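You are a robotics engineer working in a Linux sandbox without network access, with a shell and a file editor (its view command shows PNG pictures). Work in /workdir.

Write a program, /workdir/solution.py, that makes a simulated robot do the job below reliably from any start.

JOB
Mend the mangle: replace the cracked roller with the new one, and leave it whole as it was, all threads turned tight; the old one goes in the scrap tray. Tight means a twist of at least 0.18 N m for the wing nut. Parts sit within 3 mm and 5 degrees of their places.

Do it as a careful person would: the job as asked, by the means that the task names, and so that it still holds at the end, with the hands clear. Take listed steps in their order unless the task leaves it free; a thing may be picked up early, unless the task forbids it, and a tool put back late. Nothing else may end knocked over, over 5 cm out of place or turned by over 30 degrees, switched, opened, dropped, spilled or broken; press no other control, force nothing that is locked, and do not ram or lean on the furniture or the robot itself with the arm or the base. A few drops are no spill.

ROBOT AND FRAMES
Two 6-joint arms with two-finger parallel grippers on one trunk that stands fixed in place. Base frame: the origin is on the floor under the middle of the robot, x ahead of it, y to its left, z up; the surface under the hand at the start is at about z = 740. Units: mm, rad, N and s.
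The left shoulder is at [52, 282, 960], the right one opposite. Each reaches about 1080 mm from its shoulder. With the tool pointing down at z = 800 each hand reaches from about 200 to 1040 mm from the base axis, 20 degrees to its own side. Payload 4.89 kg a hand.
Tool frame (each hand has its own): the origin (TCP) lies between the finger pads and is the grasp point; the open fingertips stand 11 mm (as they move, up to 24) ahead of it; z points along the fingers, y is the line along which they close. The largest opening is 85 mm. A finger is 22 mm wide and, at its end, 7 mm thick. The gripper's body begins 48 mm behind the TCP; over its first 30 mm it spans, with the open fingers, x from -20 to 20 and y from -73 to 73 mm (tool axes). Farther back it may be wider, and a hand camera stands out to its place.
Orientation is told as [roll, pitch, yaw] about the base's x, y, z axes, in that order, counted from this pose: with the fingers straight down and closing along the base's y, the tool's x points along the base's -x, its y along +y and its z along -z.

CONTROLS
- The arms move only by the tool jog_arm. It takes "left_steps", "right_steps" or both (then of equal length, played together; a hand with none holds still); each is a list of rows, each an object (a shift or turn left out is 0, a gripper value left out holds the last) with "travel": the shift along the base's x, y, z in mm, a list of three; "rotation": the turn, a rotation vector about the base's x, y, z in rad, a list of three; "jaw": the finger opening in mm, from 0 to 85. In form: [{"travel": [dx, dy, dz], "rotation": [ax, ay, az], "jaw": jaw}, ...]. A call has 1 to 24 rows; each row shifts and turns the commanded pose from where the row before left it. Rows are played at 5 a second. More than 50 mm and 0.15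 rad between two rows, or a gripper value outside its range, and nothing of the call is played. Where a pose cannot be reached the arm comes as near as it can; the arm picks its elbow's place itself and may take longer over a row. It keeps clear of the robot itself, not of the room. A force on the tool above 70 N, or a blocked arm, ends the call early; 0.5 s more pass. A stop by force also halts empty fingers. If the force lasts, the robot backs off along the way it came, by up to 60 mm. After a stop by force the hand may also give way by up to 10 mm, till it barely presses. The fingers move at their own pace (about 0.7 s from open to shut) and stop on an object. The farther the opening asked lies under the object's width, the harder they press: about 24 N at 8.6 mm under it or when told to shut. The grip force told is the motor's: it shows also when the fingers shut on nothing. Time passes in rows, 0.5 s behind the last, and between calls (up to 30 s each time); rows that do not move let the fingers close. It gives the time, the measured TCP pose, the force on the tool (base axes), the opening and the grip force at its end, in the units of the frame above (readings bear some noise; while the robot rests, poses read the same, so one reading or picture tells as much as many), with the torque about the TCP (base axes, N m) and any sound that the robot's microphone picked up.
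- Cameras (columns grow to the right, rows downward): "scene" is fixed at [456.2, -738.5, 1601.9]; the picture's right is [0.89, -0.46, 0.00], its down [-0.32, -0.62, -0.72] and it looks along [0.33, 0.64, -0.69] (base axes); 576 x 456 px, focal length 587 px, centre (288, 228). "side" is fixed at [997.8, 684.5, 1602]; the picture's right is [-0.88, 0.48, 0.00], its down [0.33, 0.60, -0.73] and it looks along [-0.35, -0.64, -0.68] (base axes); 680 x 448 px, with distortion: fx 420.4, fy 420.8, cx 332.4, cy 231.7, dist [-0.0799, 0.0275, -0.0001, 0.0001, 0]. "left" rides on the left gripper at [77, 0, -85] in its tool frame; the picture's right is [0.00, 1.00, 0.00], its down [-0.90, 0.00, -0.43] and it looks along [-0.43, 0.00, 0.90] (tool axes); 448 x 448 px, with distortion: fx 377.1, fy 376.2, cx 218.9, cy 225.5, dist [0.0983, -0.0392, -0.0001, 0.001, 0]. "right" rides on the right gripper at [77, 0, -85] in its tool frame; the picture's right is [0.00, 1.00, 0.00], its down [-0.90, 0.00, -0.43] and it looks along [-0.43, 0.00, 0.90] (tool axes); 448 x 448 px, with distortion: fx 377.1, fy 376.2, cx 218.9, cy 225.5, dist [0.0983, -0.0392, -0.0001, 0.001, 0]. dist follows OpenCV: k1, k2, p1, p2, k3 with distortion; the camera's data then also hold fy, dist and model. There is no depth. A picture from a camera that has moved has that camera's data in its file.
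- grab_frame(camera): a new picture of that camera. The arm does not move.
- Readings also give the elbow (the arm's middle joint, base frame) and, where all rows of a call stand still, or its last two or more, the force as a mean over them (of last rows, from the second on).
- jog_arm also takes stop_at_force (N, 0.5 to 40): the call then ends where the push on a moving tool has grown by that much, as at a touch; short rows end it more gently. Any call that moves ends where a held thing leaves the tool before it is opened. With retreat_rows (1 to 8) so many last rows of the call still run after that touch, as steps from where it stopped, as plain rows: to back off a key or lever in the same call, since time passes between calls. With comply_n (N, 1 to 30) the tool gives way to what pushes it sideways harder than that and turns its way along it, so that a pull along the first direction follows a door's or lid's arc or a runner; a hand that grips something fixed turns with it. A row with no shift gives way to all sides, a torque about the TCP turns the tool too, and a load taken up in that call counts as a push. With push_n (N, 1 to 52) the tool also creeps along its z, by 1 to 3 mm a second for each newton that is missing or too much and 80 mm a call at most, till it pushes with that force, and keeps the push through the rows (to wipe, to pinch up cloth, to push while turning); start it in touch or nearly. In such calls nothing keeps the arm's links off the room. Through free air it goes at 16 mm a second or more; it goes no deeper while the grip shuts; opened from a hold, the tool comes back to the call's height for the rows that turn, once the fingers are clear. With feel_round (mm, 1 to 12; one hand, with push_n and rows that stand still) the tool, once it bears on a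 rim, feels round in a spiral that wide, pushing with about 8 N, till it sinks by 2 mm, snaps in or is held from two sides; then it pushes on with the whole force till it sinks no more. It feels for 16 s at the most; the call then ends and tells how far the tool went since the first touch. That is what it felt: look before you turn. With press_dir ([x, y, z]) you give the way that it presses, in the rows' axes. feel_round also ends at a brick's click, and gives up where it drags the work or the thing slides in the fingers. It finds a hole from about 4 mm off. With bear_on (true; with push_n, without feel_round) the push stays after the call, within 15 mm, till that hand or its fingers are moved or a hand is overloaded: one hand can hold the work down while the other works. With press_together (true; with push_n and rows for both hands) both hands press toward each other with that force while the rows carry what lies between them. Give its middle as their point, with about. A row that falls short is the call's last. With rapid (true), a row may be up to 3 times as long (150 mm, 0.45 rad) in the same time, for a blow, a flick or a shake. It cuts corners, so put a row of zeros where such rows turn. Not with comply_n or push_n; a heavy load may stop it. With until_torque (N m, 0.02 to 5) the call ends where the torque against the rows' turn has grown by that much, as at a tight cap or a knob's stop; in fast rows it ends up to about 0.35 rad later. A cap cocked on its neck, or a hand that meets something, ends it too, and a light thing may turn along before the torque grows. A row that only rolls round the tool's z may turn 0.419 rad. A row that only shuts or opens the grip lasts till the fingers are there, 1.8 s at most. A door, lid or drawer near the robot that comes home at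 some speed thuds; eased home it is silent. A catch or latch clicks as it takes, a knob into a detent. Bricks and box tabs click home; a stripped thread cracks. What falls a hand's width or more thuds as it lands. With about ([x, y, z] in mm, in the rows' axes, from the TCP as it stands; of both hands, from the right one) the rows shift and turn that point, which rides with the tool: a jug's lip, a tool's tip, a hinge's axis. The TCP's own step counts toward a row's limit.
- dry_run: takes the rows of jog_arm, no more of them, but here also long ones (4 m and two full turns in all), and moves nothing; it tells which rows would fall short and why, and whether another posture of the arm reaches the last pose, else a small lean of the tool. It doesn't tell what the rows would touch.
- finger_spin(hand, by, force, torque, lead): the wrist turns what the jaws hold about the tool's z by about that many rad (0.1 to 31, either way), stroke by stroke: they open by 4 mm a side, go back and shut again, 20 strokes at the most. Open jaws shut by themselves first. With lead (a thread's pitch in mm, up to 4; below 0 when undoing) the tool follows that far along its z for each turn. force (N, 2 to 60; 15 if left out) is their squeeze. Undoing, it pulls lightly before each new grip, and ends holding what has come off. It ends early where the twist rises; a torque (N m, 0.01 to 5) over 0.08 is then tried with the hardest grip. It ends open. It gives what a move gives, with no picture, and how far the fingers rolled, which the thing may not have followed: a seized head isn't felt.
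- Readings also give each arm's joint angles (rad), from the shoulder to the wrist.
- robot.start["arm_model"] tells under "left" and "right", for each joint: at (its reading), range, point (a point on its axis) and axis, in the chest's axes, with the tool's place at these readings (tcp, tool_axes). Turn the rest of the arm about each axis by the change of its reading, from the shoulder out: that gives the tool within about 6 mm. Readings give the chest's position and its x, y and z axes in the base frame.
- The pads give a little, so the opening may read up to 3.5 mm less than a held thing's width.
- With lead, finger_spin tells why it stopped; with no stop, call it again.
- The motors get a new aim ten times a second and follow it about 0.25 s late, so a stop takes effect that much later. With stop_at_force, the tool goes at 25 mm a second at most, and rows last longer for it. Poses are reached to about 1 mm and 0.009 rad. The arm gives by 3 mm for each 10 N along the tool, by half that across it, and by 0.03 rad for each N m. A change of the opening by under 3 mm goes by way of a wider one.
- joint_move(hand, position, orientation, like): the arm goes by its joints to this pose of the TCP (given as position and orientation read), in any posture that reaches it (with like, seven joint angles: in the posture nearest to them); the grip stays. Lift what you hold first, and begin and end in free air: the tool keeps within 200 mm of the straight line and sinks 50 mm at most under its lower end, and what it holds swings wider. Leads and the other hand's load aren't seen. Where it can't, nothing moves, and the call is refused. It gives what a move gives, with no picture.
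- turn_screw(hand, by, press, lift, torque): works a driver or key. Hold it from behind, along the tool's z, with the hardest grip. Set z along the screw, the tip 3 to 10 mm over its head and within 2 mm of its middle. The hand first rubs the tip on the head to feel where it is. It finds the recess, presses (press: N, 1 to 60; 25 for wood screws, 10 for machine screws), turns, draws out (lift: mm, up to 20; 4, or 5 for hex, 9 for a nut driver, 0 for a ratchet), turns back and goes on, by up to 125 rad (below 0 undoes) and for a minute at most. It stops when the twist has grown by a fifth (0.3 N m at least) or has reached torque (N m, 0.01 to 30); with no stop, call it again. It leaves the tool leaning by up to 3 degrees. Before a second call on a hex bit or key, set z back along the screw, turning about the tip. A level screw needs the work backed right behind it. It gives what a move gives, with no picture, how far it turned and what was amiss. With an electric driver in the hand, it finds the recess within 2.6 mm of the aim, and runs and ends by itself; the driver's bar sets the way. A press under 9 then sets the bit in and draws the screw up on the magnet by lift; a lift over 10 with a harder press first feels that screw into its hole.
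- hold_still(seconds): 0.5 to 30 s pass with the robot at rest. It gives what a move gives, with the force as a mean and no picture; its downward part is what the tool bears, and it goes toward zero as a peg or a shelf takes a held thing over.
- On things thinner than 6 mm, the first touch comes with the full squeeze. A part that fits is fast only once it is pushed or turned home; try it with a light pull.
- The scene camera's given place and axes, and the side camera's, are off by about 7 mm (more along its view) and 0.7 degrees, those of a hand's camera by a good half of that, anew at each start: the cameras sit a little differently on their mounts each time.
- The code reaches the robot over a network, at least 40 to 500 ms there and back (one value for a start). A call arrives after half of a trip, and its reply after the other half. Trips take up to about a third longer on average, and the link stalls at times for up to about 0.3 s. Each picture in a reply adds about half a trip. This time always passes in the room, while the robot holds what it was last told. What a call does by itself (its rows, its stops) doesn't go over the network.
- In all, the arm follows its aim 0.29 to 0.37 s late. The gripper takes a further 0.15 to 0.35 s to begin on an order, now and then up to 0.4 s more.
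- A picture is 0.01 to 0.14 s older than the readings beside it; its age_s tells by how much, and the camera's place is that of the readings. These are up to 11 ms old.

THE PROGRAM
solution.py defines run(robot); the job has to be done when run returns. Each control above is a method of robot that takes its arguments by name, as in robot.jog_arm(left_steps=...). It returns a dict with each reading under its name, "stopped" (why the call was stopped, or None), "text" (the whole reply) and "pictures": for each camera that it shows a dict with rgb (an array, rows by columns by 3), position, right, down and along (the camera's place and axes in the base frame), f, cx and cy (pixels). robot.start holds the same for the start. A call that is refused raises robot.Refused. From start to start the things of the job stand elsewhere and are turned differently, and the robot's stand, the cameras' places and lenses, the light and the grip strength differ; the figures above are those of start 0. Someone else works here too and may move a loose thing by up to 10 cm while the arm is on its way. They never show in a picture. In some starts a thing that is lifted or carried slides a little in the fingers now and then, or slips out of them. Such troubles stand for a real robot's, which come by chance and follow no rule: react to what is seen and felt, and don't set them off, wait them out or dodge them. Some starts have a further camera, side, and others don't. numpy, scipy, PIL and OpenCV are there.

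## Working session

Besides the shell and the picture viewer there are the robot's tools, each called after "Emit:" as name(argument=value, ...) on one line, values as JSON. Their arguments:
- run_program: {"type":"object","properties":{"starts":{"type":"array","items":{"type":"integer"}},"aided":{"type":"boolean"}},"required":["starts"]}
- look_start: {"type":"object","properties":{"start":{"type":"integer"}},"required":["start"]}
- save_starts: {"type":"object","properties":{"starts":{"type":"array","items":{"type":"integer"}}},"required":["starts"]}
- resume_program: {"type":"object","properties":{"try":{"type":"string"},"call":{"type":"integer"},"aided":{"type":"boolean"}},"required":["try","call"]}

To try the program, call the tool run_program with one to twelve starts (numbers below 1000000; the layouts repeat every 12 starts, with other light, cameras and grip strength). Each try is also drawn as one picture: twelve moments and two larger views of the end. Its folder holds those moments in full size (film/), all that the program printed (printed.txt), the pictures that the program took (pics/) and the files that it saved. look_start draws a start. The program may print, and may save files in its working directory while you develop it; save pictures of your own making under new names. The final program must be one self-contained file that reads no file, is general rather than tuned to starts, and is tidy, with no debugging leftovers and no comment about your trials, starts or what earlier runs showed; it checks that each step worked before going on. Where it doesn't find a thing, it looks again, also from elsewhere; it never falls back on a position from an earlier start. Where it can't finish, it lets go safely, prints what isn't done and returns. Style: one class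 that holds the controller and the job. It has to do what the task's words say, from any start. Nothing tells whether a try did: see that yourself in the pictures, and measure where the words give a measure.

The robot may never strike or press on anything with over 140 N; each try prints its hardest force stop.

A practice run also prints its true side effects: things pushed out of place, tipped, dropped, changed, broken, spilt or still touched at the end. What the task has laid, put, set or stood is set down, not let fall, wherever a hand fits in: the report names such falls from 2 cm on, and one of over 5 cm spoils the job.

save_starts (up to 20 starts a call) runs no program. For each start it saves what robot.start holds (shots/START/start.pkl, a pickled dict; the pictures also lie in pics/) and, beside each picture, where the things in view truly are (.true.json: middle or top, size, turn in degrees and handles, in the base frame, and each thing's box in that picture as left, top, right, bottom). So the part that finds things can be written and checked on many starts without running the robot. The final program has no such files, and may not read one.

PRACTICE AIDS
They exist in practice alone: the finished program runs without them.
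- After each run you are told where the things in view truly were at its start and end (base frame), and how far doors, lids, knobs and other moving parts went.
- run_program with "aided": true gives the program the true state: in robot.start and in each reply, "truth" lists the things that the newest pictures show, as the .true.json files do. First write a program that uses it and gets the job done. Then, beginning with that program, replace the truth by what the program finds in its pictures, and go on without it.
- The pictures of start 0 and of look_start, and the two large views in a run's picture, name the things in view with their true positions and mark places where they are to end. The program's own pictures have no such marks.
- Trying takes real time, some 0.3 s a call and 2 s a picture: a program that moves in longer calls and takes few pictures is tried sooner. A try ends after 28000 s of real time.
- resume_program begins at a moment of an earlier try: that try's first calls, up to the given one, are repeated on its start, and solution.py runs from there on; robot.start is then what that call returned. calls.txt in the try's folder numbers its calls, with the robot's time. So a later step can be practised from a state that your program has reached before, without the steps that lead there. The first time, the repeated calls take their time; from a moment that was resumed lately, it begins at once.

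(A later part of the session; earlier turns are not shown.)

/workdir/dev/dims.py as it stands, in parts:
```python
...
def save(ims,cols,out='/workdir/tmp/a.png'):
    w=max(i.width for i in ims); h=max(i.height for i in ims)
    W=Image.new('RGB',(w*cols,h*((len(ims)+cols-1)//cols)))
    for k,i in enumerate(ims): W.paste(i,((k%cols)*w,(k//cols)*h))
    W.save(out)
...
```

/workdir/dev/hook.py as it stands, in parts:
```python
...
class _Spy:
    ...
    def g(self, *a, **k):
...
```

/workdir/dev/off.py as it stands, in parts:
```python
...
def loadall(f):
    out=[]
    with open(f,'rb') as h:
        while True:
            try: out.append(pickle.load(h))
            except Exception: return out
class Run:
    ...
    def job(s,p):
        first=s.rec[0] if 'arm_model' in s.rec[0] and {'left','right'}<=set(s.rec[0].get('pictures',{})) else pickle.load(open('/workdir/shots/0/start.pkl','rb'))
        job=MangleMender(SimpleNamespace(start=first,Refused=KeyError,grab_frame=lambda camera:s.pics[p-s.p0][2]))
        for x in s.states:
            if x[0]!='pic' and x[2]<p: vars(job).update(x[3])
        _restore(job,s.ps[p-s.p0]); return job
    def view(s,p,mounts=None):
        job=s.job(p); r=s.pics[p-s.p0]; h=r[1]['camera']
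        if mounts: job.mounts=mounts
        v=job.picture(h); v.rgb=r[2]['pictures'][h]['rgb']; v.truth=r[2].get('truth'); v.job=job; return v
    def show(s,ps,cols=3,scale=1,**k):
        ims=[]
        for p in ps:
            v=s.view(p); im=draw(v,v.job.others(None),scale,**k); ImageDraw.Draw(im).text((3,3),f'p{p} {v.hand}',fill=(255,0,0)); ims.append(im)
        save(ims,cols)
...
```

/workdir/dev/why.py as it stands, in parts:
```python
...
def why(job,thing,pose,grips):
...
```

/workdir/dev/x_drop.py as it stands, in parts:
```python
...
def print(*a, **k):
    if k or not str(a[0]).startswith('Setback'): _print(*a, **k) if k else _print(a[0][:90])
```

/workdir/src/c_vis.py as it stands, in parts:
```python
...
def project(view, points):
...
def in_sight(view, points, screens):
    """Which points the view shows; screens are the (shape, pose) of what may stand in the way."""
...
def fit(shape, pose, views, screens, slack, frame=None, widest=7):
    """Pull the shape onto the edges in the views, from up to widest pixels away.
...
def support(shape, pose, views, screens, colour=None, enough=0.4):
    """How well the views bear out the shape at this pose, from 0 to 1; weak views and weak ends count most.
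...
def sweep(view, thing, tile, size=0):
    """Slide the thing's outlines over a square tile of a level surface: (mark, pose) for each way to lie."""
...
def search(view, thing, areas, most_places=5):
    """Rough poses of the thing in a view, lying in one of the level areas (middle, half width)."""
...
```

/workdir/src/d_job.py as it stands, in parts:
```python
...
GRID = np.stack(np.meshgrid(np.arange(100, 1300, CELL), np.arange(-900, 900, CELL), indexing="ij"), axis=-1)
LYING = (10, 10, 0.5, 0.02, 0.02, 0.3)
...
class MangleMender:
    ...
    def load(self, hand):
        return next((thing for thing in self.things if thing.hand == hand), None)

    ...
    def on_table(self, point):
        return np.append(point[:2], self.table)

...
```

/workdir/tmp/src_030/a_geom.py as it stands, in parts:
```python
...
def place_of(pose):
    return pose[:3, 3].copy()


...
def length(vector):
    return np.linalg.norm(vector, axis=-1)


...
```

```bash
cd /workdir && awk '/see_to wing nut screw_on/{n++} n>=2' runs/033_start138/log.txt | grep -v "rank\|plan .*None" | sed 's/stopped in row//; s/the force on the tool changed by as much as was asked; the/FORCE/' | cut -c1-190 | head -90
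```

```text
== 1244s c663 p103 cpu129 see_to wing nut screw_on
    1250s c667 p104 cpu129 locate wing nut [688.9, -398.6, 750.6] yaw90.1 tilt0.0  sup 0.74
    1250s c669 p104 cpu129 plan wing nut ('right', 4, '[688.9, -398.6, 777.9] yaw0.1 tilt180.0', '->', '[812.0, -162.0, 975.0] yaw0.0 tilt180.0')
    1254s c671 p105 cpu129 confirm wing nut [689.3, -398.7, 750.6] yaw89.7 tilt0.0  sup 0.74
    1261s c676 p106 cpu130 confirm wing nut [689.2, -398.7, 750.6] yaw89.6 tilt0.0  sup 0.82
    1264s c678 p106 cpu130 close_in wing nut [689.2, -398.7, 750.6] yaw89.6 tilt0.0 
    1266s c679 p106 cpu130 lift wing nut [689.4, -398.5, 757.7] yaw89.5 tilt0.2 
      stop 680 right  14 (right hand): the held thing left the tool; the commanded pose is now th ['heard: thud'] [710.7, -355.6, 991.7] op 0.0 F [-0.3, -0.6, -0.1]
  SETBACK 1272s c681 p106 cpu131 lower_into_seat wing nut the wing nut slipped
    1476s c789 p138 cpu200 locate wing nut [920.8, -465.6, 771.0] yaw85.8 tilt21.0  sup 0.91
    1488s c792 p139 cpu211 locate cracked roller [921.9, -358.8, 764.4] yaw89.5 tilt0.0  sup 0.93
    1488s c794 p139 cpu213 plan cracked roller ('right', 42, '[921.9, -358.8, 774.4] yaw179.5 tilt180.0', '->', '[580.0, -140.0, 770.4] yaw-180.0 tilt180.0')
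    1503s c799 p140 cpu213 confirm cracked roller [922.2, -358.9, 764.4] yaw89.7 tilt0.0  sup 0.92
    1510s c804 p141 cpu213 confirm cracked roller [922.2, -358.9, 764.4] yaw89.7 tilt0.0  sup 0.97
    1514s c806 p141 cpu213 close_in cracked roller [922.2, -358.9, 764.4] yaw89.7 tilt0.0 
    1517s c807 p141 cpu213 lift cracked roller [921.4, -358.1, 820.8] yaw89.5 tilt0.1 
      stop 810 right  14 (right hand): FORCE [] [579.2, -140.7, 770.7] op 41.1 F [0.0, 0.0, -3.3]
    1533s c812 p141 cpu213 set_down cracked roller [579.2, -140.7, 760.7] yaw90.0 tilt0.0 
    1533s c812 p141 cpu213 make_room wing nut [920.8, -465.6, 771.0] yaw85.8 tilt21.0 
    1570s c832 p147 cpu227 locate wing nut [876.3, -370.9, 750.6] yaw91.1 tilt0.0  sup 0.70
    1570s c834 p147 cpu242 plan wing nut ('right', 21, '[876.3, -370.9, 770.6] yaw30.0 tilt180.0', '->', '[690.0, -400.0, 770.6] yaw28.9 tilt180.0')
    1600s c839 p148 cpu242 confirm wing nut [876.3, -371.0, 750.6] yaw90.6 tilt0.0  sup 0.53
    1607s c844 p149 cpu242 confirm wing nut [876.2, -371.2, 750.6] yaw91.6 tilt0.0  sup 0.58
    1610s c846 p149 cpu242 close_in wing nut [876.2, -371.2, 750.6] yaw91.6 tilt0.0 
    1613s c847 p149 cpu242 lift wing nut [875.8, -370.9, 782.8] yaw91.5 tilt0.4 
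      stop 850 right  13 (right hand): FORCE [] [691.3, -400.4, 775.2] op 3.0 F [-0.2, -0.7, 0.8]
    1626s c852 p149 cpu242 set_down wing nut [691.3, -400.3, 755.2] yaw90.1 tilt0.3 
    1626s c852 p149 cpu242 make_room wing nut [691.3, -400.3, 755.2] yaw90.1 tilt0.3 
    2138s c1113 p226 cpu411 locate wing nut [506.8, -346.8, 746.5] yaw165.2 tilt97.0  sup 0.17
    2138s c1115 p226 cpu411 plan wing nut ('right', 37, '[502.9, -361.5, 762.8] yaw-14.8 tilt128.0', '->', '[672.0, -400.0, 763.7] yaw90.0 tilt135.0')
    2150s c1119 p227 cpu411 confirm wing nut [507.0, -346.3, 746.5] yaw166.9 tilt97.0  sup 0.63
    2155s c1122 p228 cpu411 confirm wing nut [507.0, -346.3, 746.5] yaw166.8 tilt97.0  sup 0.54
    2159s c1124 p228 cpu411 close_in wing nut [507.0, -346.3, 746.5] yaw166.8 tilt97.0 
      stop 1125 right  2 (right hand): FORCE  [] [503.7, -363.2, 770.0] op 13.8 F [0.0, 0.4, 10.2]
      stop 1127 right  3 (right hand): FORCE  [] [503.2, -362.3, 769.4] op 13.8 F [1.1, 1.0, 2.0]
  SETBACK 2167s c1129 p228 cpu411 lift wing nut the wing nut slipped
    2192s c1144 p232 cpu418 locate wing nut [526.6, -299.6, 746.5] yaw156.2 tilt97.0  sup 0.34
    2192s c1146 p232 cpu419 plan wing nut ('right', 37, '[705.2, -400.0, 762.8] yaw90.0 tilt128.0', '->', '[672.0, -400.0, 763.7] yaw90.0 tilt135.0')
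    2192s c1148 p232 cpu420 plan wing nut ('right', 37, '[682.4, -386.9, 762.8] yaw-150.0 tilt128.0', '->', '[672.0, -400.0, 763.7] yaw90.0 tilt135.0')
    2192s c1150 p232 cpu421 plan wing nut ('right', 37, '[677.9, -393.0, 765.1] yaw60.0 tilt135.5', '->', '[672.6, -410.1, 762.3] yaw-60.0 tilt127.5')
    2192s c1152 p232 cpu421 plan wing nut ('right', 37, '[676.0, -400.0, 765.1] yaw90.0 tilt135.5', '->', '[672.6, -410.1, 762.3] yaw-60.0 tilt127.5')
    2192s c1154 p232 cpu421 plan wing nut ('right', 37, '[528.5, -295.2, 764.3] yaw156.2 tilt179.5', '->', '[694.8, -400.0, 764.3] yaw90.0 tilt179.5')
    2200s c1156 p233 cpu421 confirm wing nut [526.2, -299.3, 746.5] yaw157.2 tilt97.0  sup 0.65
    2207s c1160 p234 cpu421 confirm wing nut [526.2, -299.2, 746.5] yaw157.6 tilt97.0  sup 0.68
    2210s c1162 p234 cpu421 close_in wing nut [526.2, -299.2, 746.5] yaw157.6 tilt97.0 
    2212s c1163 p234 cpu421 lift wing nut [526.7, -299.9, 753.9] yaw157.6 tilt96.9 
      stop 1165 right  4 (right hand): FORCE  [] [695.3, -398.7, 787.7] op 37.9 F [-0.4, -0.4, 1.2]
      stop 1166 right  4 (right hand): FORCE  [] [694.9, -399.0, 787.6] op 37.9 F [0.1, 0.6, 0.4]
      stop 1167 right  4 (right hand): FORCE  [] [694.9, -399.2, 787.6] op 37.9 F [0.1, -0.5, 0.3]
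  SETBACK 2220s c1167 p234 cpu421 set_down wing nut something is in the way under the wing nut
    2221s c1168 p234 cpu421 lift wing nut [689.4, -399.7, 777.3] yaw90.2 tilt96.8 
    2221s c1169 p234 cpu421 plan wing nut ('right', 38, '[694.1, -399.7, 795.1] yaw90.2 tilt179.3', '->', '[694.8, -400.0, 779.3] yaw90.0 tilt179.5')
      stop 1171 right  12 (right hand): FORCE [] [696.0, -399.8, 787.8] op 37.9 F [0.1, -0.4, 1.0]
    2229s c1173 p234 cpu421 put_aside wing nut [691.0, -399.9, 770.1] yaw90.2 tilt97.5 
    2241s c1181 p236 cpu426 locate wing nut [658.0, -424.4, 746.5] yaw154.2 tilt97.0  sup 0.28
    2241s c1183 p236 cpu426 plan wing nut ('right', 37, '[651.4, -438.1, 762.8] yaw-25.8 tilt128.0', '->', '[672.0, -400.0, 763.7] yaw90.0 tilt135.0')
    2250s c1186 p237 cpu426 confirm wing nut [658.2, -423.8, 746.5] yaw154.6 tilt97.0  sup 0.71
    2258s c1191 p238 cpu426 confirm wing nut [658.4, -423.4, 746.5] yaw155.4 tilt97.0  sup 0.73
    2262s c1193 p238 cpu426 close_in wing nut [658.4, -423.4, 746.5] yaw155.4 tilt97.0 
      stop 1194 right  2 (right hand): the held thing left the tool; the commanded pose is now the [] [652.2, -436.7, 768.2] op 0.1 F [0.9, 0.2, 0.4]
  SETBACK 2265s c1195 p238 cpu426 lift wing nut the wing nut slipped
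    2288s c1208 p241 cpu431 locate wing nut [674.1, -404.2, 750.6] yaw178.3 tilt0.0  sup 0.25
    2288s c1210 p241 cpu431 plan wing nut ('right', 4, '[674.1, -404.2, 777.9] yaw88.3 tilt180.0', '->', '[812.0, -162.0, 975.0] yaw-180.0 tilt180.0')
    2294s c1212 p242 cpu432 confirm wing nut [674.1, -404.1, 750.6] yaw179.2 tilt0.0  sup 0.63
      stop 1216 right  15 (right hand): FORCE [] [674.1, -403.6, 788.7] op 25.9 F [0.3, -0.6, -0.7]
  SETBACK 2301s c1217 p243 cpu432 confirm wing nut the wing nut is no longer where it was
    2322s c1230 p246 cpu437 locate wing nut [673.8, -403.2, 750.6] yaw169.6 tilt0.0  sup 0.43
    2322s c1232 p246 cpu437 plan wing nut ('right', 4, '[673.8, -403.2, 777.9] yaw79.6 tilt180.0', '->', '[812.0, -162.0, 975.0] yaw0.0 tilt180.0')
    2326s c1234 p247 cpu437 confirm wing nut [674.0, -403.4, 750.6] yaw169.0 tilt0.0  sup 0.69
      stop 1236 right  14 (right hand): FORCE [] [674.3, -404.0, 788.7] op 25.5 F [0.6, 0.2, 0.8]
    2331s c1237 p248 cpu437 confirm wing nut [674.1, -403.5, 750.6] yaw168.8 tilt0.0  sup 0.61
      stop 1238 right  4 (right hand): FORCE  [] [674.4, -404.1, 788.7] op 25.5 F [0.1, -0.3, 0.7]
  SETBACK 2336s c1240 p248 cpu437 close_in wing nut something is in the way at the wing nut
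    2348s c1248 p250 cpu441 locate wing nut [673.7, -403.5, 750.6] yaw171.6 tilt0.0  sup 0.25
    2348s c1250 p250 cpu441 plan wing nut ('right', 4, '[673.7, -403.5, 777.9] yaw81.6 tilt180.0', '->', '[812.0, -162.0, 975.0] yaw0.0 tilt180.0')
    2352s c1252 p251 cpu441 confirm wing nut [673.8, -403.7, 750.6] yaw168.7 tilt0.0  sup 0.69
      stop 1256 right  14 (right hand): FORCE [] [674.5, -403.3, 788.6] op 26.1 F [1.2, 0.0, 0.5]
    2359s c1257 p252 cpu441 confirm wing nut [674.1, -403.8, 750.6] yaw168.4 tilt0.0  sup 0.63
      stop 1258 right  4 (right hand): FORCE  [] [674.4, -402.8, 788.6] op 26.1 F [-0.1, -1.2, 1.1]
  SETBACK 2364s c1260 p252 cpu441 close_in wing nut something is in the way at the wing nut
    2376s c1268 p254 cpu444 locate wing nut [674.1, -403.6, 750.6] yaw171.6 tilt0.0  sup 0.28
    2376s c1270 p254 cpu447 plan wing nut ('right', 37, '[674.1, -403.6, 774.0] yaw-8.4 tilt180.0', '->', '[690.0, -400.0, 774.0] yaw0.0 tilt180.0')
    2385s c1272 p255 cpu447 confirm wing nut [674.4, -403.5, 750.6] yaw169.1 tilt0.0  sup 0.49
      stop 1276 right  14 (right hand): FORCE [] [673.9, -402.9, 785.3] op 52.0 F [0.2, 0.6, 1.3]
    2392s c1277 p256 cpu447 confirm wing nut [674.5, -403.5, 750.6] yaw169.0 tilt0.0  sup 0.51
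      stop 1278 right  4 (right hand): FORCE  [] [673.9, -402.9, 785.4] op 52.2 F [-0.3, -0.9, 1.3]
  SETBACK 2397s c1280 p256 cpu447 close_in wing nut something is in the way at the wing nut
    2410s c1288 p258 cpu451 locate wing nut [674.4, -403.5, 750.6] yaw167.7 tilt0.0  sup 0.37
    2410s c1290 p258 cpu453 plan wing nut ('right', 37, '[672.4, -412.6, 773.0] yaw167.7 tilt172.5', '->', '[685.3, -408.1, 773.0] yaw150.0 tilt172.5')
    2416s c1292 p259 cpu453 confirm wing nut [674.5, -403.4, 750.6] yaw167.9 tilt0.0  sup 0.79
```

```bash
cd /workdir && grep "rank p\(10[7-9]\|1[1-4][0-9]\) " runs/033_start138/log.txt | cut -c1-150; cat > /tmp/s.py <<'E'
exec(open('/workdir/dev/why.py').read())
r=Run('033_start138'); r.show([137,138,139,142,147,149],cols=3)
E
OMP_NUM_THREADS=1 python /tmp/s.py
```

```text
      rank p107 1 [(0.5, [873, -373, 752], 3), (0.47, [874, -361, 752], 12), (0.47, [875, -359, 750], 5)]
      rank p108 2 [(0.47, [874, -369, 751], 12), (0.47, [876, -374, 750], 32), (0.44, [874, -362, 752], 18)]
      rank p109 3 [(0.46, [876, -373, 749], 9), (0.46, [875, -369, 749], 12), (0.44, [875, -359, 751], 14)]
      rank p110 2 [(0.55, [876, -358, 749], 18), (0.52, [877, -348, 751], 19), (0.52, [874, -358, 749], 3)]
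      rank p111 3 [(0.45, [874, -358, 751], 14), (0.44, [875, -362, 751], 8), (0.44, [876, -358, 750], 8)]
      rank p112 1 [(0.53, [876, -365, 750], 12), (0.44, [793, -193, 750], 173), (0.44, [794, -193, 750], 171)]
      rank p113 2 [(0.35, [875, -365, 752], 12), (0.31, [873, -373, 757], 9), (0.31, [873, -350, 757], 8)]
      rank p114 2 []
      rank p115 1 [(0.48, [875, -373, 755], 8), (0.48, [876, -348, 750], 11), (0.46, [791, -215, 751], 13)]
      rank p116 2 [(0.47, [876, -362, 751], 14), (0.44, [874, -371, 751], 17), (0.43, [878, -375, 751], 14)]
      rank p117 3 []
      rank p118 2 [(0.36, [875, -348, 752], 169), (0.33, [873, -348, 749], 89), (0.31, [877, -350, 744], 107)]
      rank p119 1 [(0.55, [369, -405, 750], 10), (0.53, [366, -412, 749], 172), (0.52, [370, -397, 751], 179)]
      rank p120 2 [(0.36, [374, -394, 751], 156), (0.35, [376, -396, 753], 27), (0.34, [376, -395, 751], 10)]
      rank p121 2 []
      rank p122 1 [(0.41, [906, -508, 751], 176), (0.4, [889, -506, 750], 6), (0.35, [884, -503, 751], 3)]
      rank p123 1 [(0.54, [823, -187, 752], 177), (0.44, [816, -184, 751], 176), (0.44, [816, -184, 751], 176)]
      rank p124 2 []
      rank p125 1 [(0.43, [924, -473, 750], 179), (0.43, [923, -471, 754], 178), (0.4, [930, -470, 755], 2)]
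      rank p126 2 [(0.36, [925, -468, 767], 8), (0.31, [922, -465, 773], 4)]
      rank p127 1 [(0.65, [369, -517, 750], 7), (0.62, [369, -518, 750], 5), (0.56, [368, -520, 750], 4)]
      rank p128 2 [(0.44, [369, -522, 747], 94), (0.33, [370, -522, 747], 120), (0.32, [368, -517, 749], 3)]
      rank p129 3 [(0.37, [371, -512, 744], 97), (0.36, [365, -517, 753], 16), (0.35, [364, -518, 753], 8)]
      rank p130 1 [(0.57, [383, -157, 750], 174), (0.54, [383, -125, 749], 174), (0.52, [373, -134, 744], 84)]
      rank p131 2 [(0.44, [383, -156, 752], 170), (0.35, [384, -153, 759], 156), (0.34, [378, -149, 750], 19)]
      rank p132 3 [(0.42, [377, -146, 749], 151), (0.36, [375, -161, 754], 161), (0.32, [376, -161, 757], 162)]
      rank p133 2 [(0.42, [373, -130, 754], 158), (0.37, [375, -121, 750], 5), (0.37, [383, -124, 752], 171)]
      rank p134 1 [(0.44, [971, -505, 750], 176), (0.42, [932, -467, 755], 3), (0.38, [927, -464, 750], 97)]
      rank p135 2 [(0.37, [973, -504, 752], 170)]
      rank p136 2 [(0.52, [921, -466, 771], 17), (0.52, [924, -470, 763], 15), (0.49, [924, -470, 767], 16)]
      rank p137 3 [(0.51, [921, -466, 771], 21), (0.51, [925, -471, 763], 22), (0.49, [922, -470, 767], 24)]
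      rank p138 1 [(0.92, [922, -358, 765], 0), (0.91, [922, -358, 765], 0)]
      rank p139 1 [(0.93, [922, -359, 765], 0), (0.93, [922, -359, 765], 0)]
      rank p142 1 [(0.46, [876, -359, 750], 13), (0.43, [871, -348, 754], 5), (0.41, [870, -352, 755], 9)]
      rank p143 2 [(0.47, [876, -374, 751], 14), (0.45, [874, -362, 749], 17), (0.42, [872, -362, 751], 13)]
      rank p144 3 [(0.43, [875, -374, 751], 9), (0.42, [875, -362, 751], 7), (0.39, [874, -373, 753], 11)]
      rank p145 1 [(0.49, [875, -376, 750], 3), (0.44, [874, -379, 755], 6), (0.43, [983, -369, 751], 176)]
      rank p146 2 [(0.63, [876, -371, 751], 11), (0.6, [876, -371, 751], 10), (0.53, [876, -371, 752], 13)]
      rank p147 1 [(0.7, [923, -360, 739], 0), (0.68, [923, -360, 740], 0)]
```

View /workdir/tmp/a.png

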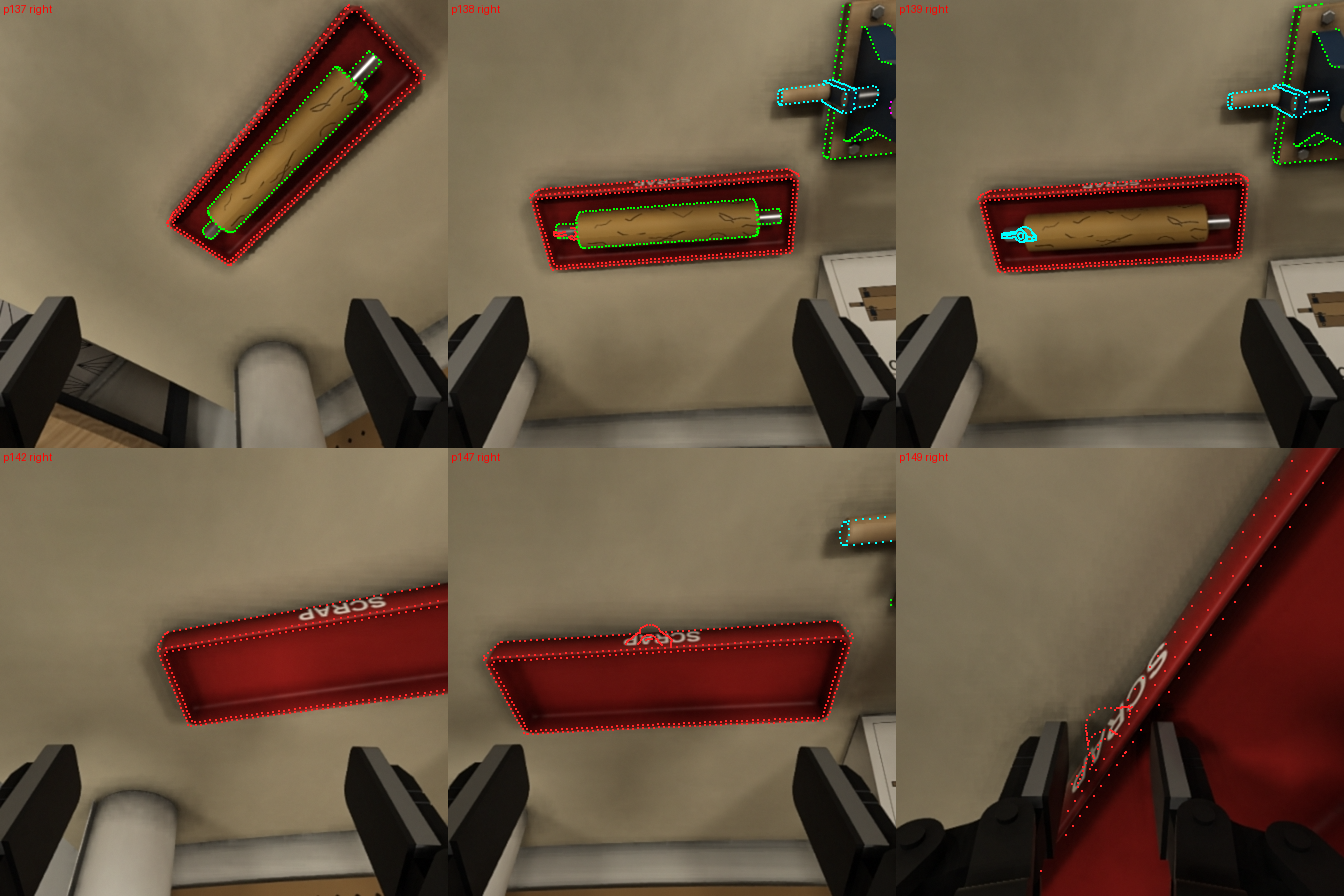

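```bash
cd /workdir && cat > /tmp/s.py <<'E'
exec(open('/workdir/dev/why.py').read())
r=Run('033_start138'); true=r.job(228).nuts[1].pose; P=place_of(true); ims=[]
for p in list(range(107,138))+list(range(150,227)):
    v=r.view(p); u=project(v,P); j=v.job; t=j.nuts[1]
    if (u>10).all() and (u<440).all() and in_sight(v,P[None],[])[0]:
        q=fit(t.shape,true,[v],[],LYING)
        print(p,u.round(),round(length(P-place_of(v.pose))),'sup',round(support(t.shape,q,[v],[]),2),round(support(t.shape,q,[v],[],t.colour),2),'sweep',round(max(m for m,_ in sweep(v,t,j.on_table(P))),2))
        x,y=u.round().astype(int); im=Image.fromarray(v.rgb).crop((x-40,y-40,x+40,y+40)).resize((200,200),Image.BICUBIC); ImageDraw.Draw(im).text((3,3),f'p{p}',fill=(255,255,0)); ims.append(im)
        if len(ims)==11: break
ims.append(Image.fromarray(r.view(119).rgb).resize((200,200)))
save(ims,6)
E
OMP_NUM_THREADS=1 python /tmp/s.py
```

```text
119 [227. 210.] 338 sup 0.49 0.49 sweep 0.37
120 [157. 317.] 493 sup 0.58 0.58 sweep 0.41
121 [118. 282.] 477 sup 0.57 0.57 sweep 0.36
127 [429.  83.] 363 sup 0.59 0.59 sweep 0.43
128 [273. 367.] 543 sup 0.52 0.52 sweep 0.39
129 [356.  67.] 448 sup 0.6 0.6 sweep 0.46
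130 [ 15. 157.] 374 sup 0.47 0.47 sweep 0.39
131 [ 63. 101.] 459 sup 0.53 0.53 sweep 0.37
132 [177. 373.] 572 sup 0.35 0.35 sweep 0.35
133 [48. 66.] 450 sup 0.52 0.52 sweep 0.38
152 [435. 233.] 393 sup 0.66 0.66 sweep 0.35
```

View /workdir/tmp/a.png

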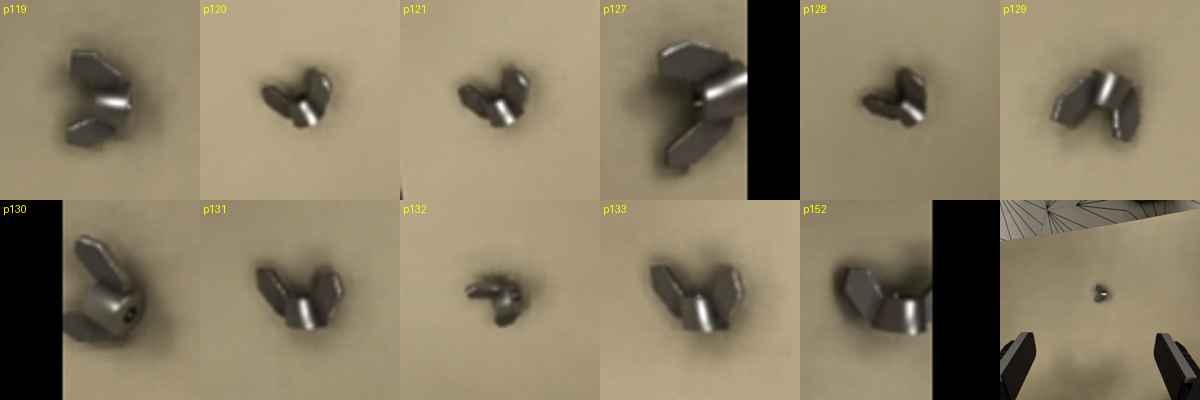

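```bash
cd /workdir && cat > dev/t_marks.py <<'E'
import glob,re,sys,pickle,numpy as np
from types import SimpleNamespace
out=[]
for f in sorted(glob.glob('/workdir/runs/0*/log.txt')):
    run=f.split('/')[3]
    if run[:3]<'023': continue
    L=open(f).read().split('\n')
    for i,l in enumerate(L):
        m=re.search(r'p(\d+) cpu\d+ locate (wing nut|bearing block) \[([^\]]*)\] yaw\S+ tilt(\S+)',l)
        if not m: continue
        pos=np.array(eval(m.group(3)))
        rk=None
        for x in L[i-1:i-6:-1]:
            r=re.search(r'rank p(\d+) (\d) (\[.*\])',x)
            if r and eval(r.group(3)) and np.linalg.norm(np.array(eval(r.group(3))[0][1])-pos)<12: rk=(int(r.group(1)),int(r.group(2)),eval(r.group(3))[0][0]); break
        if not rk or rk[1]==1: continue
        e=re.search(r'err (\[[^\]]*\])',l)
        if e: real=np.linalg.norm(eval(e.group(1)))<8
        else:
            real=None
            for x in L[i+1:]:
                c=re.search(r'close_in '+m.group(2)+r' \[([^\]]*)\]',x)
                if c and np.linalg.norm(np.array(eval(c.group(1)))-pos)<8: real=True; break
        out.append((m.group(2),run,rk,pos.round().astype(int).tolist(),float(m.group(4)),real))
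pickle.dump(out,open('/workdir/tmp/marks.pkl','wb'))
for name in('wing nut','bearing block'):
    o=[x for x in out if x[0]==name and x[3][2]<860]
    for n in(2,3): print(name,n,'real',sorted(x[2][2] for x in o if x[5] and x[2][1]==n)[:40],sum(1 for x in o if x[5] and x[2][1]==n))
    for x in o:
        if not x[5]: print('  ',x[1:])
E
python dev/t_marks.py; cat > /tmp/s.py <<'E'
exec(open('/workdir/dev/why.py').read())
ims=[]
for s in range(132,144):
    S=loadall(f'/workdir/runs/033_start{s}/states.pkl'); d=[x for x in S if x[0]=='see_to'][0][3]
    b=d['bare'].astype(np.uint8); g=cv2.morphologyEx(((d['headroom']>0)).astype(np.uint8),cv2.MORPH_CLOSE,cv2.getStructuringElement(cv2.MORPH_ELLIPSE,(15,15)),borderValue=0)
    im=np.dstack([b*255,g*255,(d['headroom']>0)*np.uint8(255)]); ims.append(Image.fromarray(im[::-1,::-1]).resize((360,240),Image.NEAREST))
save(ims,4)
E
python /tmp/s.py
```

```text
wing nut 2 real [0.6, 0.6, 0.61, 0.61, 0.61, 0.61, 0.61, 0.61, 0.62, 0.62, 0.62, 0.62, 0.63, 0.63, 0.63, 0.63, 0.63, 0.63, 0.63, 0.64, 0.64, 0.64, 0.65, 0.65, 0.65, 0.65, 0.65, 0.65, 0.65, 0.65, 0.65, 0.66, 0.66, 0.66, 0.66, 0.66, 0.66, 0.66, 0.66, 0.66] 80
wing nut 3 real [0.52, 0.54, 0.54, 0.54, 0.55, 0.55, 0.55, 0.55, 0.56, 0.56, 0.57, 0.57, 0.57, 0.57, 0.57, 0.57, 0.57, 0.58, 0.58, 0.59, 0.59, 0.59, 0.59, 0.59, 0.59, 0.6, 0.6, 0.6, 0.6, 0.6, 0.6, 0.6, 0.6, 0.61, 0.61, 0.61, 0.63, 0.63, 0.64, 0.64] 42
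   ('025_start65', (23, 2, 0.61), [811, 105, 751], 180.0, np.False_)
   ('025_start65', (186, 3, 0.55), [694, -18, 751], 0.0, np.False_)
   ('025_start69', (148, 3, 0.55), [743, -11, 756], 20.6, np.False_)
   ('025_start69', (154, 2, 0.68), [748, 16, 774], 160.0, np.False_)
   ('025_start69', (162, 3, 0.54), [748, 5, 751], 0.0, np.False_)
   ('025_start69', (173, 3, 0.53), [754, 12, 751], 0.0, np.False_)
   ('025_start69', (176, 3, 0.56), [756, 14, 757], 152.9, np.False_)
   ('025_start69', (184, 2, 0.61), [737, 2, 747], 97.0, np.False_)
   ('025_start69', (277, 2, 0.61), [325, -465, 751], 0.0, np.False_)
   ('026_start78', (30, 3, 0.55), [864, 147, 746], 97.0, None)
   ('026_start78', (109, 2, 0.63), [863, 147, 746], 97.0, None)
   ('026_start82', (92, 3, 0.66), [552, 517, 747], 97.0, None)
   ('029_start117', (97, 3, 0.56), [752, 18, 757], 101.9, None)
   ('029_start117', (100, 2, 0.69), [743, 16, 778], 25.1, None)
   ('030_start128', (36, 2, 0.78), [641, 502, 752], 0.0, np.False_)
   ('030_start129', (36, 2, 0.69), [744, 8, 751], 0.0, np.False_)
   ('031_start129', (265, 2, 0.61), [1091, -474, 751], 0.0, None)
   ('032_start129', (30, 3, 0.5), [739, -17, 756], 12.5, None)
   ('032_start129', (318, 3, 0.53), [1007, -116, 776], 9.2, None)
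   ('032_start129', (329, 2, 0.69), [1049, -18, 763], 22.9, None)
   ('032_start129', (421, 3, 0.51), [1044, 122, 754], 154.1, None)
   ('033_start138', (137, 3, 0.51), [921, -466, 771], 21.0, None)
   ('033_start138', (241, 3, 0.55), [674, -404, 751], 0.0, None)
   ('033_start138', (246, 3, 0.71), [674, -403, 751], 0.0, None)
   ('033_start138', (250, 2, 0.68), [674, -404, 751], 0.0, None)
   ('033_start138', (254, 2, 0.68), [674, -404, 751], 0.0, None)
   ('033_start138', (258, 2, 0.69), [674, -404, 751], 0.0, None)
   ('033_start138', (262, 2, 0.64), [674, -403, 751], 0.0, None)
   ('033_start138', (348, 2, 0.67), [674, -404, 751], 0.0, None)
   ('033_start138', (355, 2, 0.62), [675, -404, 751], 0.0, None)
bearing block 2 real [0.65, 0.65, 0.68, 0.7, 0.7, 0.71, 0.71, 0.72, 0.72, 0.72, 0.72, 0.73, 0.73, 0.73, 0.73, 0.73, 0.73, 0.73, 0.73, 0.74, 0.74, 0.74, 0.74, 0.74, 0.75, 0.75, 0.76, 0.76, 0.76, 0.77, 0.77, 0.77, 0.77, 0.77, 0.78, 0.78, 0.78, 0.78, 0.78, 0.79] 87
bearing block 3 real [0.51, 0.52, 0.58, 0.59, 0.61, 0.61, 0.61, 0.62, 0.64, 0.66, 0.67, 0.73, 0.75, 0.76] 14
   ('030_start125', (101, 2, 0.61), [816, -73, 761], 11.3, np.False_)
   ('030_start125', (111, 3, 0.61), [831, -176, 762], 71.0, np.False_)
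   ('030_start125', (115, 2, 0.69), [821, -74, 763], 22.5, np.False_)
   ('030_start125', (120, 3, 0.6), [819, -243, 753], 48.4, np.False_)
   ('030_start125', (124, 2, 0.84), [817, -233, 761], 109.3, np.False_)
   ('030_start126', (92, 2, 0.68), [916, -283, 766], 89.9, np.False_)
   ('030_start126', (98, 2, 0.69), [930, -426, 754], 69.0, np.False_)
   ('030_start126', (114, 3, 0.5), [928, -430, 754], 90.0, np.False_)
   ('030_start126', (126, 3, 0.55), [928, -367, 752], 93.6, np.False_)
   ('030_start126', (134, 3, 0.62), [930, -283, 754], 90.0, np.False_)
   ('030_start126', (140, 2, 0.66), [918, -332, 754], 67.3, np.False_)
```

View /workdir/tmp/a.png

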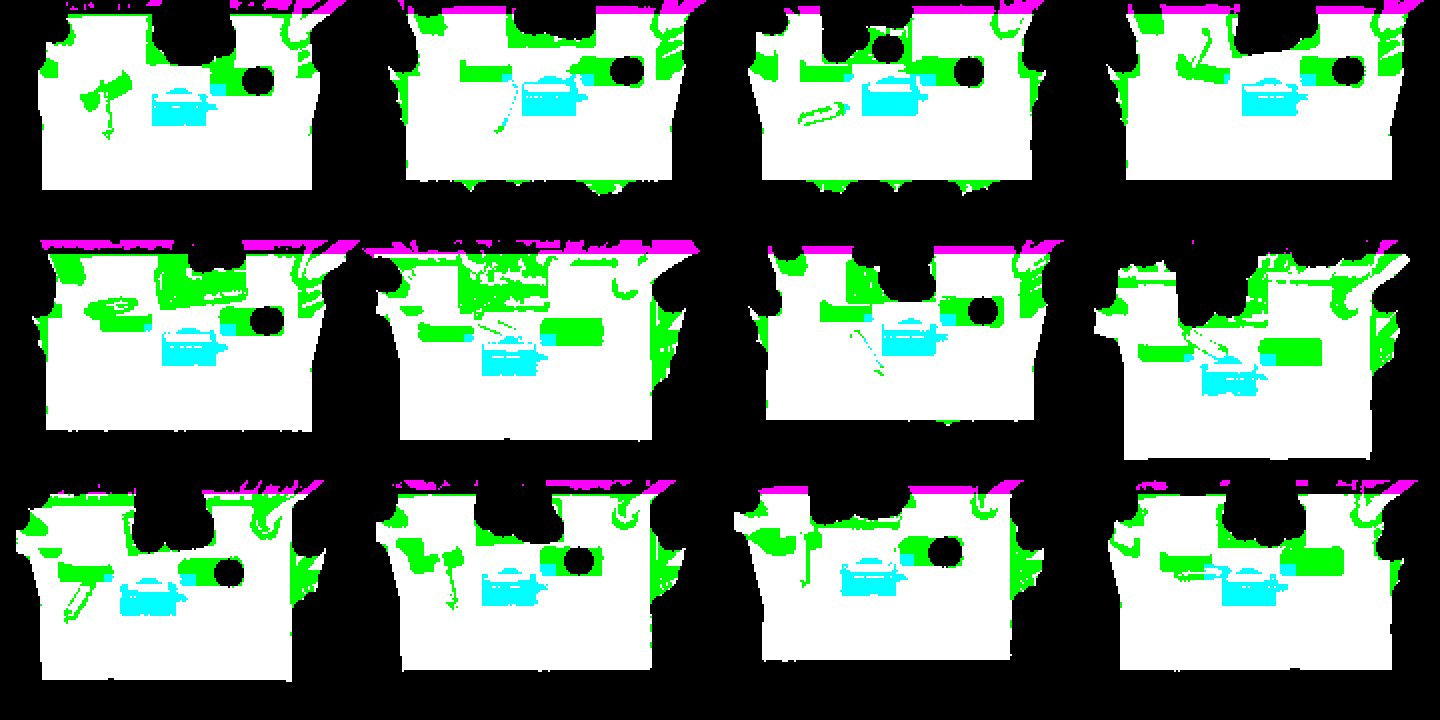

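```bash
cd /workdir && cat > /tmp/s.py <<'E'
exec(open('/workdir/dev/why.py').read())
out=pickle.load(open('/workdir/tmp/marks.pkl','rb')); B={}
R=[]
for name,run,rk,pos,tilt,real in out:
    if pos[2]>860: continue
    if run not in B:
        h=open(f'/workdir/runs/{run}/states.pkl','rb')
        while True:
            x=pickle.load(h)
            if x[0]=='see_to': B[run]=x[3]['bare']; break
    b=B[run]; f=b[length(GRID-np.array(pos[:2]))<22].mean()
    R.append((bool(real),round(float(f),2),name[:4],run[:3]+run[9:],rk[1:],pos))
print('real', sum(r[0] for r in R), 'fully bare', sum(r[0] and r[1]==1 for r in R))
for r in sorted(R):
    if r[1]<1 or not r[0]: print(r)
E
python /tmp/s.py; cat > dev/t_side.py <<'E'
import glob,re
from collections import Counter
C=Counter()
for f in sorted(glob.glob('/workdir/runs/0*/log.txt')):
    run=f.split('/')[3]
    if run[:3]<'025': continue
    L=[l for l in open(f) if 'rank' not in l]
    for i,l in enumerate(L):
        m=re.search(r'close_in (wing nut|bearing block) \[.*tilt(\S+)',l)
        if not m or 'SETBACK' in l or float(m.group(2))<30: continue
        p=next(x for x in L[i::-1] if ' plan ' in x and 'None' not in x); g=re.search(r"', (\d+), .*?tilt([\d.]+).*tilt([\d.]+)",p)
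        nx=next(x for x in L[i+1:] if 'SETBACK' in x or ' locate ' in x or 'DROP' in x or 'END' in x)
        if 'DROP' in nx: continue
        res='slip@'+nx.split()[5] if 'SETBACK' in nx else 'tilt'+str(round(float(re.search(r'tilt([\d.]+)',nx).group(1))))
        C[m.group(1)[:4],round(float(m.group(2))),g.group(1),round(float(g.group(2))),round(float(g.group(3))),res]+=1
for k in sorted(C): print(k,C[k])
E
python dev/t_side.py
```

```text
real 223 fully bare 214
(False, 0.0, 'bear', '030125', (2, 0.61), [816, -73, 761])
(False, 0.0, 'bear', '030125', (2, 0.69), [821, -74, 763])
(False, 0.0, 'bear', '030125', (2, 0.84), [817, -233, 761])
(False, 0.0, 'bear', '030125', (3, 0.6), [819, -243, 753])
(False, 0.0, 'bear', '030125', (3, 0.61), [831, -176, 762])
(False, 0.0, 'bear', '030126', (2, 0.66), [918, -332, 754])
(False, 0.0, 'bear', '030126', (2, 0.68), [916, -283, 766])
(False, 0.0, 'bear', '030126', (2, 0.69), [930, -426, 754])
(False, 0.0, 'bear', '030126', (3, 0.5), [928, -430, 754])
(False, 0.0, 'bear', '030126', (3, 0.55), [928, -367, 752])
(False, 0.0, 'bear', '030126', (3, 0.62), [930, -283, 754])
(False, 0.0, 'wing', '02569', (2, 0.61), [325, -465, 751])
(False, 0.0, 'wing', '02569', (3, 0.53), [754, 12, 751])
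(False, 0.0, 'wing', '02569', (3, 0.56), [756, 14, 757])
(False, 0.0, 'wing', '032129', (2, 0.69), [1049, -18, 763])
(False, 0.0, 'wing', '032129', (3, 0.51), [1044, 122, 754])
(False, 0.0, 'wing', '033138', (3, 0.51), [921, -466, 771])
(False, 0.07, 'wing', '02569', (2, 0.68), [748, 16, 774])
(False, 0.07, 'wing', '029117', (3, 0.56), [752, 18, 757])
(False, 0.14, 'wing', '02569', (3, 0.54), [748, 5, 751])
(False, 0.21, 'wing', '029117', (2, 0.69), [743, 16, 778])
(False, 0.27, 'wing', '02569', (3, 0.55), [743, -11, 756])
(False, 0.29, 'wing', '032129', (3, 0.53), [1007, -116, 776])
(False, 0.43, 'wing', '02569', (2, 0.61), [737, 2, 747])
(False, 0.44, 'wing', '031129', (2, 0.61), [1091, -474, 751])
(False, 0.5, 'wing', '02565', (2, 0.61), [811, 105, 751])
(False, 0.5, 'wing', '030129', (2, 0.69), [744, 8, 751])
(False, 0.57, 'wing', '02565', (3, 0.55), [694, -18, 751])
(False, 0.67, 'wing', '030128', (2, 0.78), [641, 502, 752])
(False, 0.67, 'wing', '032129', (3, 0.5), [739, -17, 756])
(False, 1.0, 'wing', '02678', (2, 0.63), [863, 147, 746])
(False, 1.0, 'wing', '02678', (3, 0.55), [864, 147, 746])
(False, 1.0, 'wing', '02682', (3, 0.66), [552, 517, 747])
(False, 1.0, 'wing', '033138', (2, 0.62), [675, -404, 751])
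(False, 1.0, 'wing', '033138', (2, 0.64), [674, -403, 751])
(False, 1.0, 'wing', '033138', (2, 0.67), [674, -404, 751])
(False, 1.0, 'wing', '033138', (2, 0.68), [674, -404, 751])
(False, 1.0, 'wing', '033138', (2, 0.68), [674, -404, 751])
(False, 1.0, 'wing', '033138', (2, 0.69), [674, -404, 751])
(False, 1.0, 'wing', '033138', (3, 0.55), [674, -404, 751])
(False, 1.0, 'wing', '033138', (3, 0.71), [674, -403, 751])
(True, 0.0, 'wing', '032129', (2, 0.6), [857, -280, 751])
(True, 0.0, 'wing', '032129', (2, 0.7), [856, -281, 751])
(True, 0.19, 'wing', '033138', (2, 0.63), [876, -371, 751])
(True, 0.27, 'wing', '02678', (2, 0.66), [893, 257, 750])
(True, 0.47, 'wing', '02565', (3, 0.6), [719, -22, 747])
(True, 0.5, 'bear', '02569', (3, 0.76), [720, 423, 754])
(True, 0.81, 'wing', '030126', (2, 0.62), [755, 130, 751])
(True, 0.88, 'bear', '030120', (2, 0.74), [846, 225, 753])
(True, 0.88, 'bear', '030121', (2, 0.8), [726, 100, 758])
('bear', 69, '28', 149, 142, 'tilt0') 1
('bear', 69, '29', 126, 165, 'tilt0') 1
('bear', 69, '29', 126, 165, 'tilt1') 2
('bear', 69, '29', 174, 174, 'tilt69') 1
('bear', 90, '28', 135, 135, 'tilt0') 8
('bear', 90, '28', 135, 135, 'tilt90') 1
('bear', 90, '28', 142, 128, 'tilt0') 1
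('bear', 90, '28', 172, 172, 'tilt90') 1
('bear', 90, '29', 128, 142, 'tilt90') 1
('bear', 90, '29', 135, 135, 'slip@set_down') 1
('bear', 90, '29', 135, 135, 'tilt0') 15
('bear', 90, '29', 135, 135, 'tilt90') 5
('bear', 90, '29', 142, 128, 'slip@set_down') 1
('bear', 90, '29', 142, 128, 'tilt0') 3
('bear', 90, '29', 142, 128, 'tilt90') 1
('bear', 90, '29', 150, 120, 'tilt0') 2
('bear', 90, '29', 150, 150, 'tilt90') 1
('bear', 90, '29', 151, 120, 'tilt0') 1
('bear', 90, '29', 180, 180, 'tilt90') 5
('bear', 90, '43', 165, 165, 'slip@set_down') 1
('bear', 180, '29', 142, 147, 'tilt69') 1
('bear', 180, '29', 142, 147, 'tilt90') 3
('wing', 97, '32', 172, 172, 'tilt97') 1
('wing', 97, '37', 128, 135, 'slip@lift') 5
('wing', 97, '37', 128, 135, 'slip@set_down') 1
('wing', 97, '37', 128, 135, 'tilt0') 13
('wing', 97, '37', 136, 128, 'slip@set_down') 1
('wing', 97, '37', 136, 128, 'tilt0') 1
('wing', 97, '37', 180, 180, 'slip@set_down') 1
('wing', 97, '37', 180, 180, 'tilt97') 1
('wing', 99, '37', 161, 180, 'tilt97') 1
('wing', 180, '37', 120, 175, 'tilt97') 1
('wing', 180, '37', 172, 172, 'slip@set_down') 1
('wing', 180, '37', 180, 180, 'tilt180') 2
```

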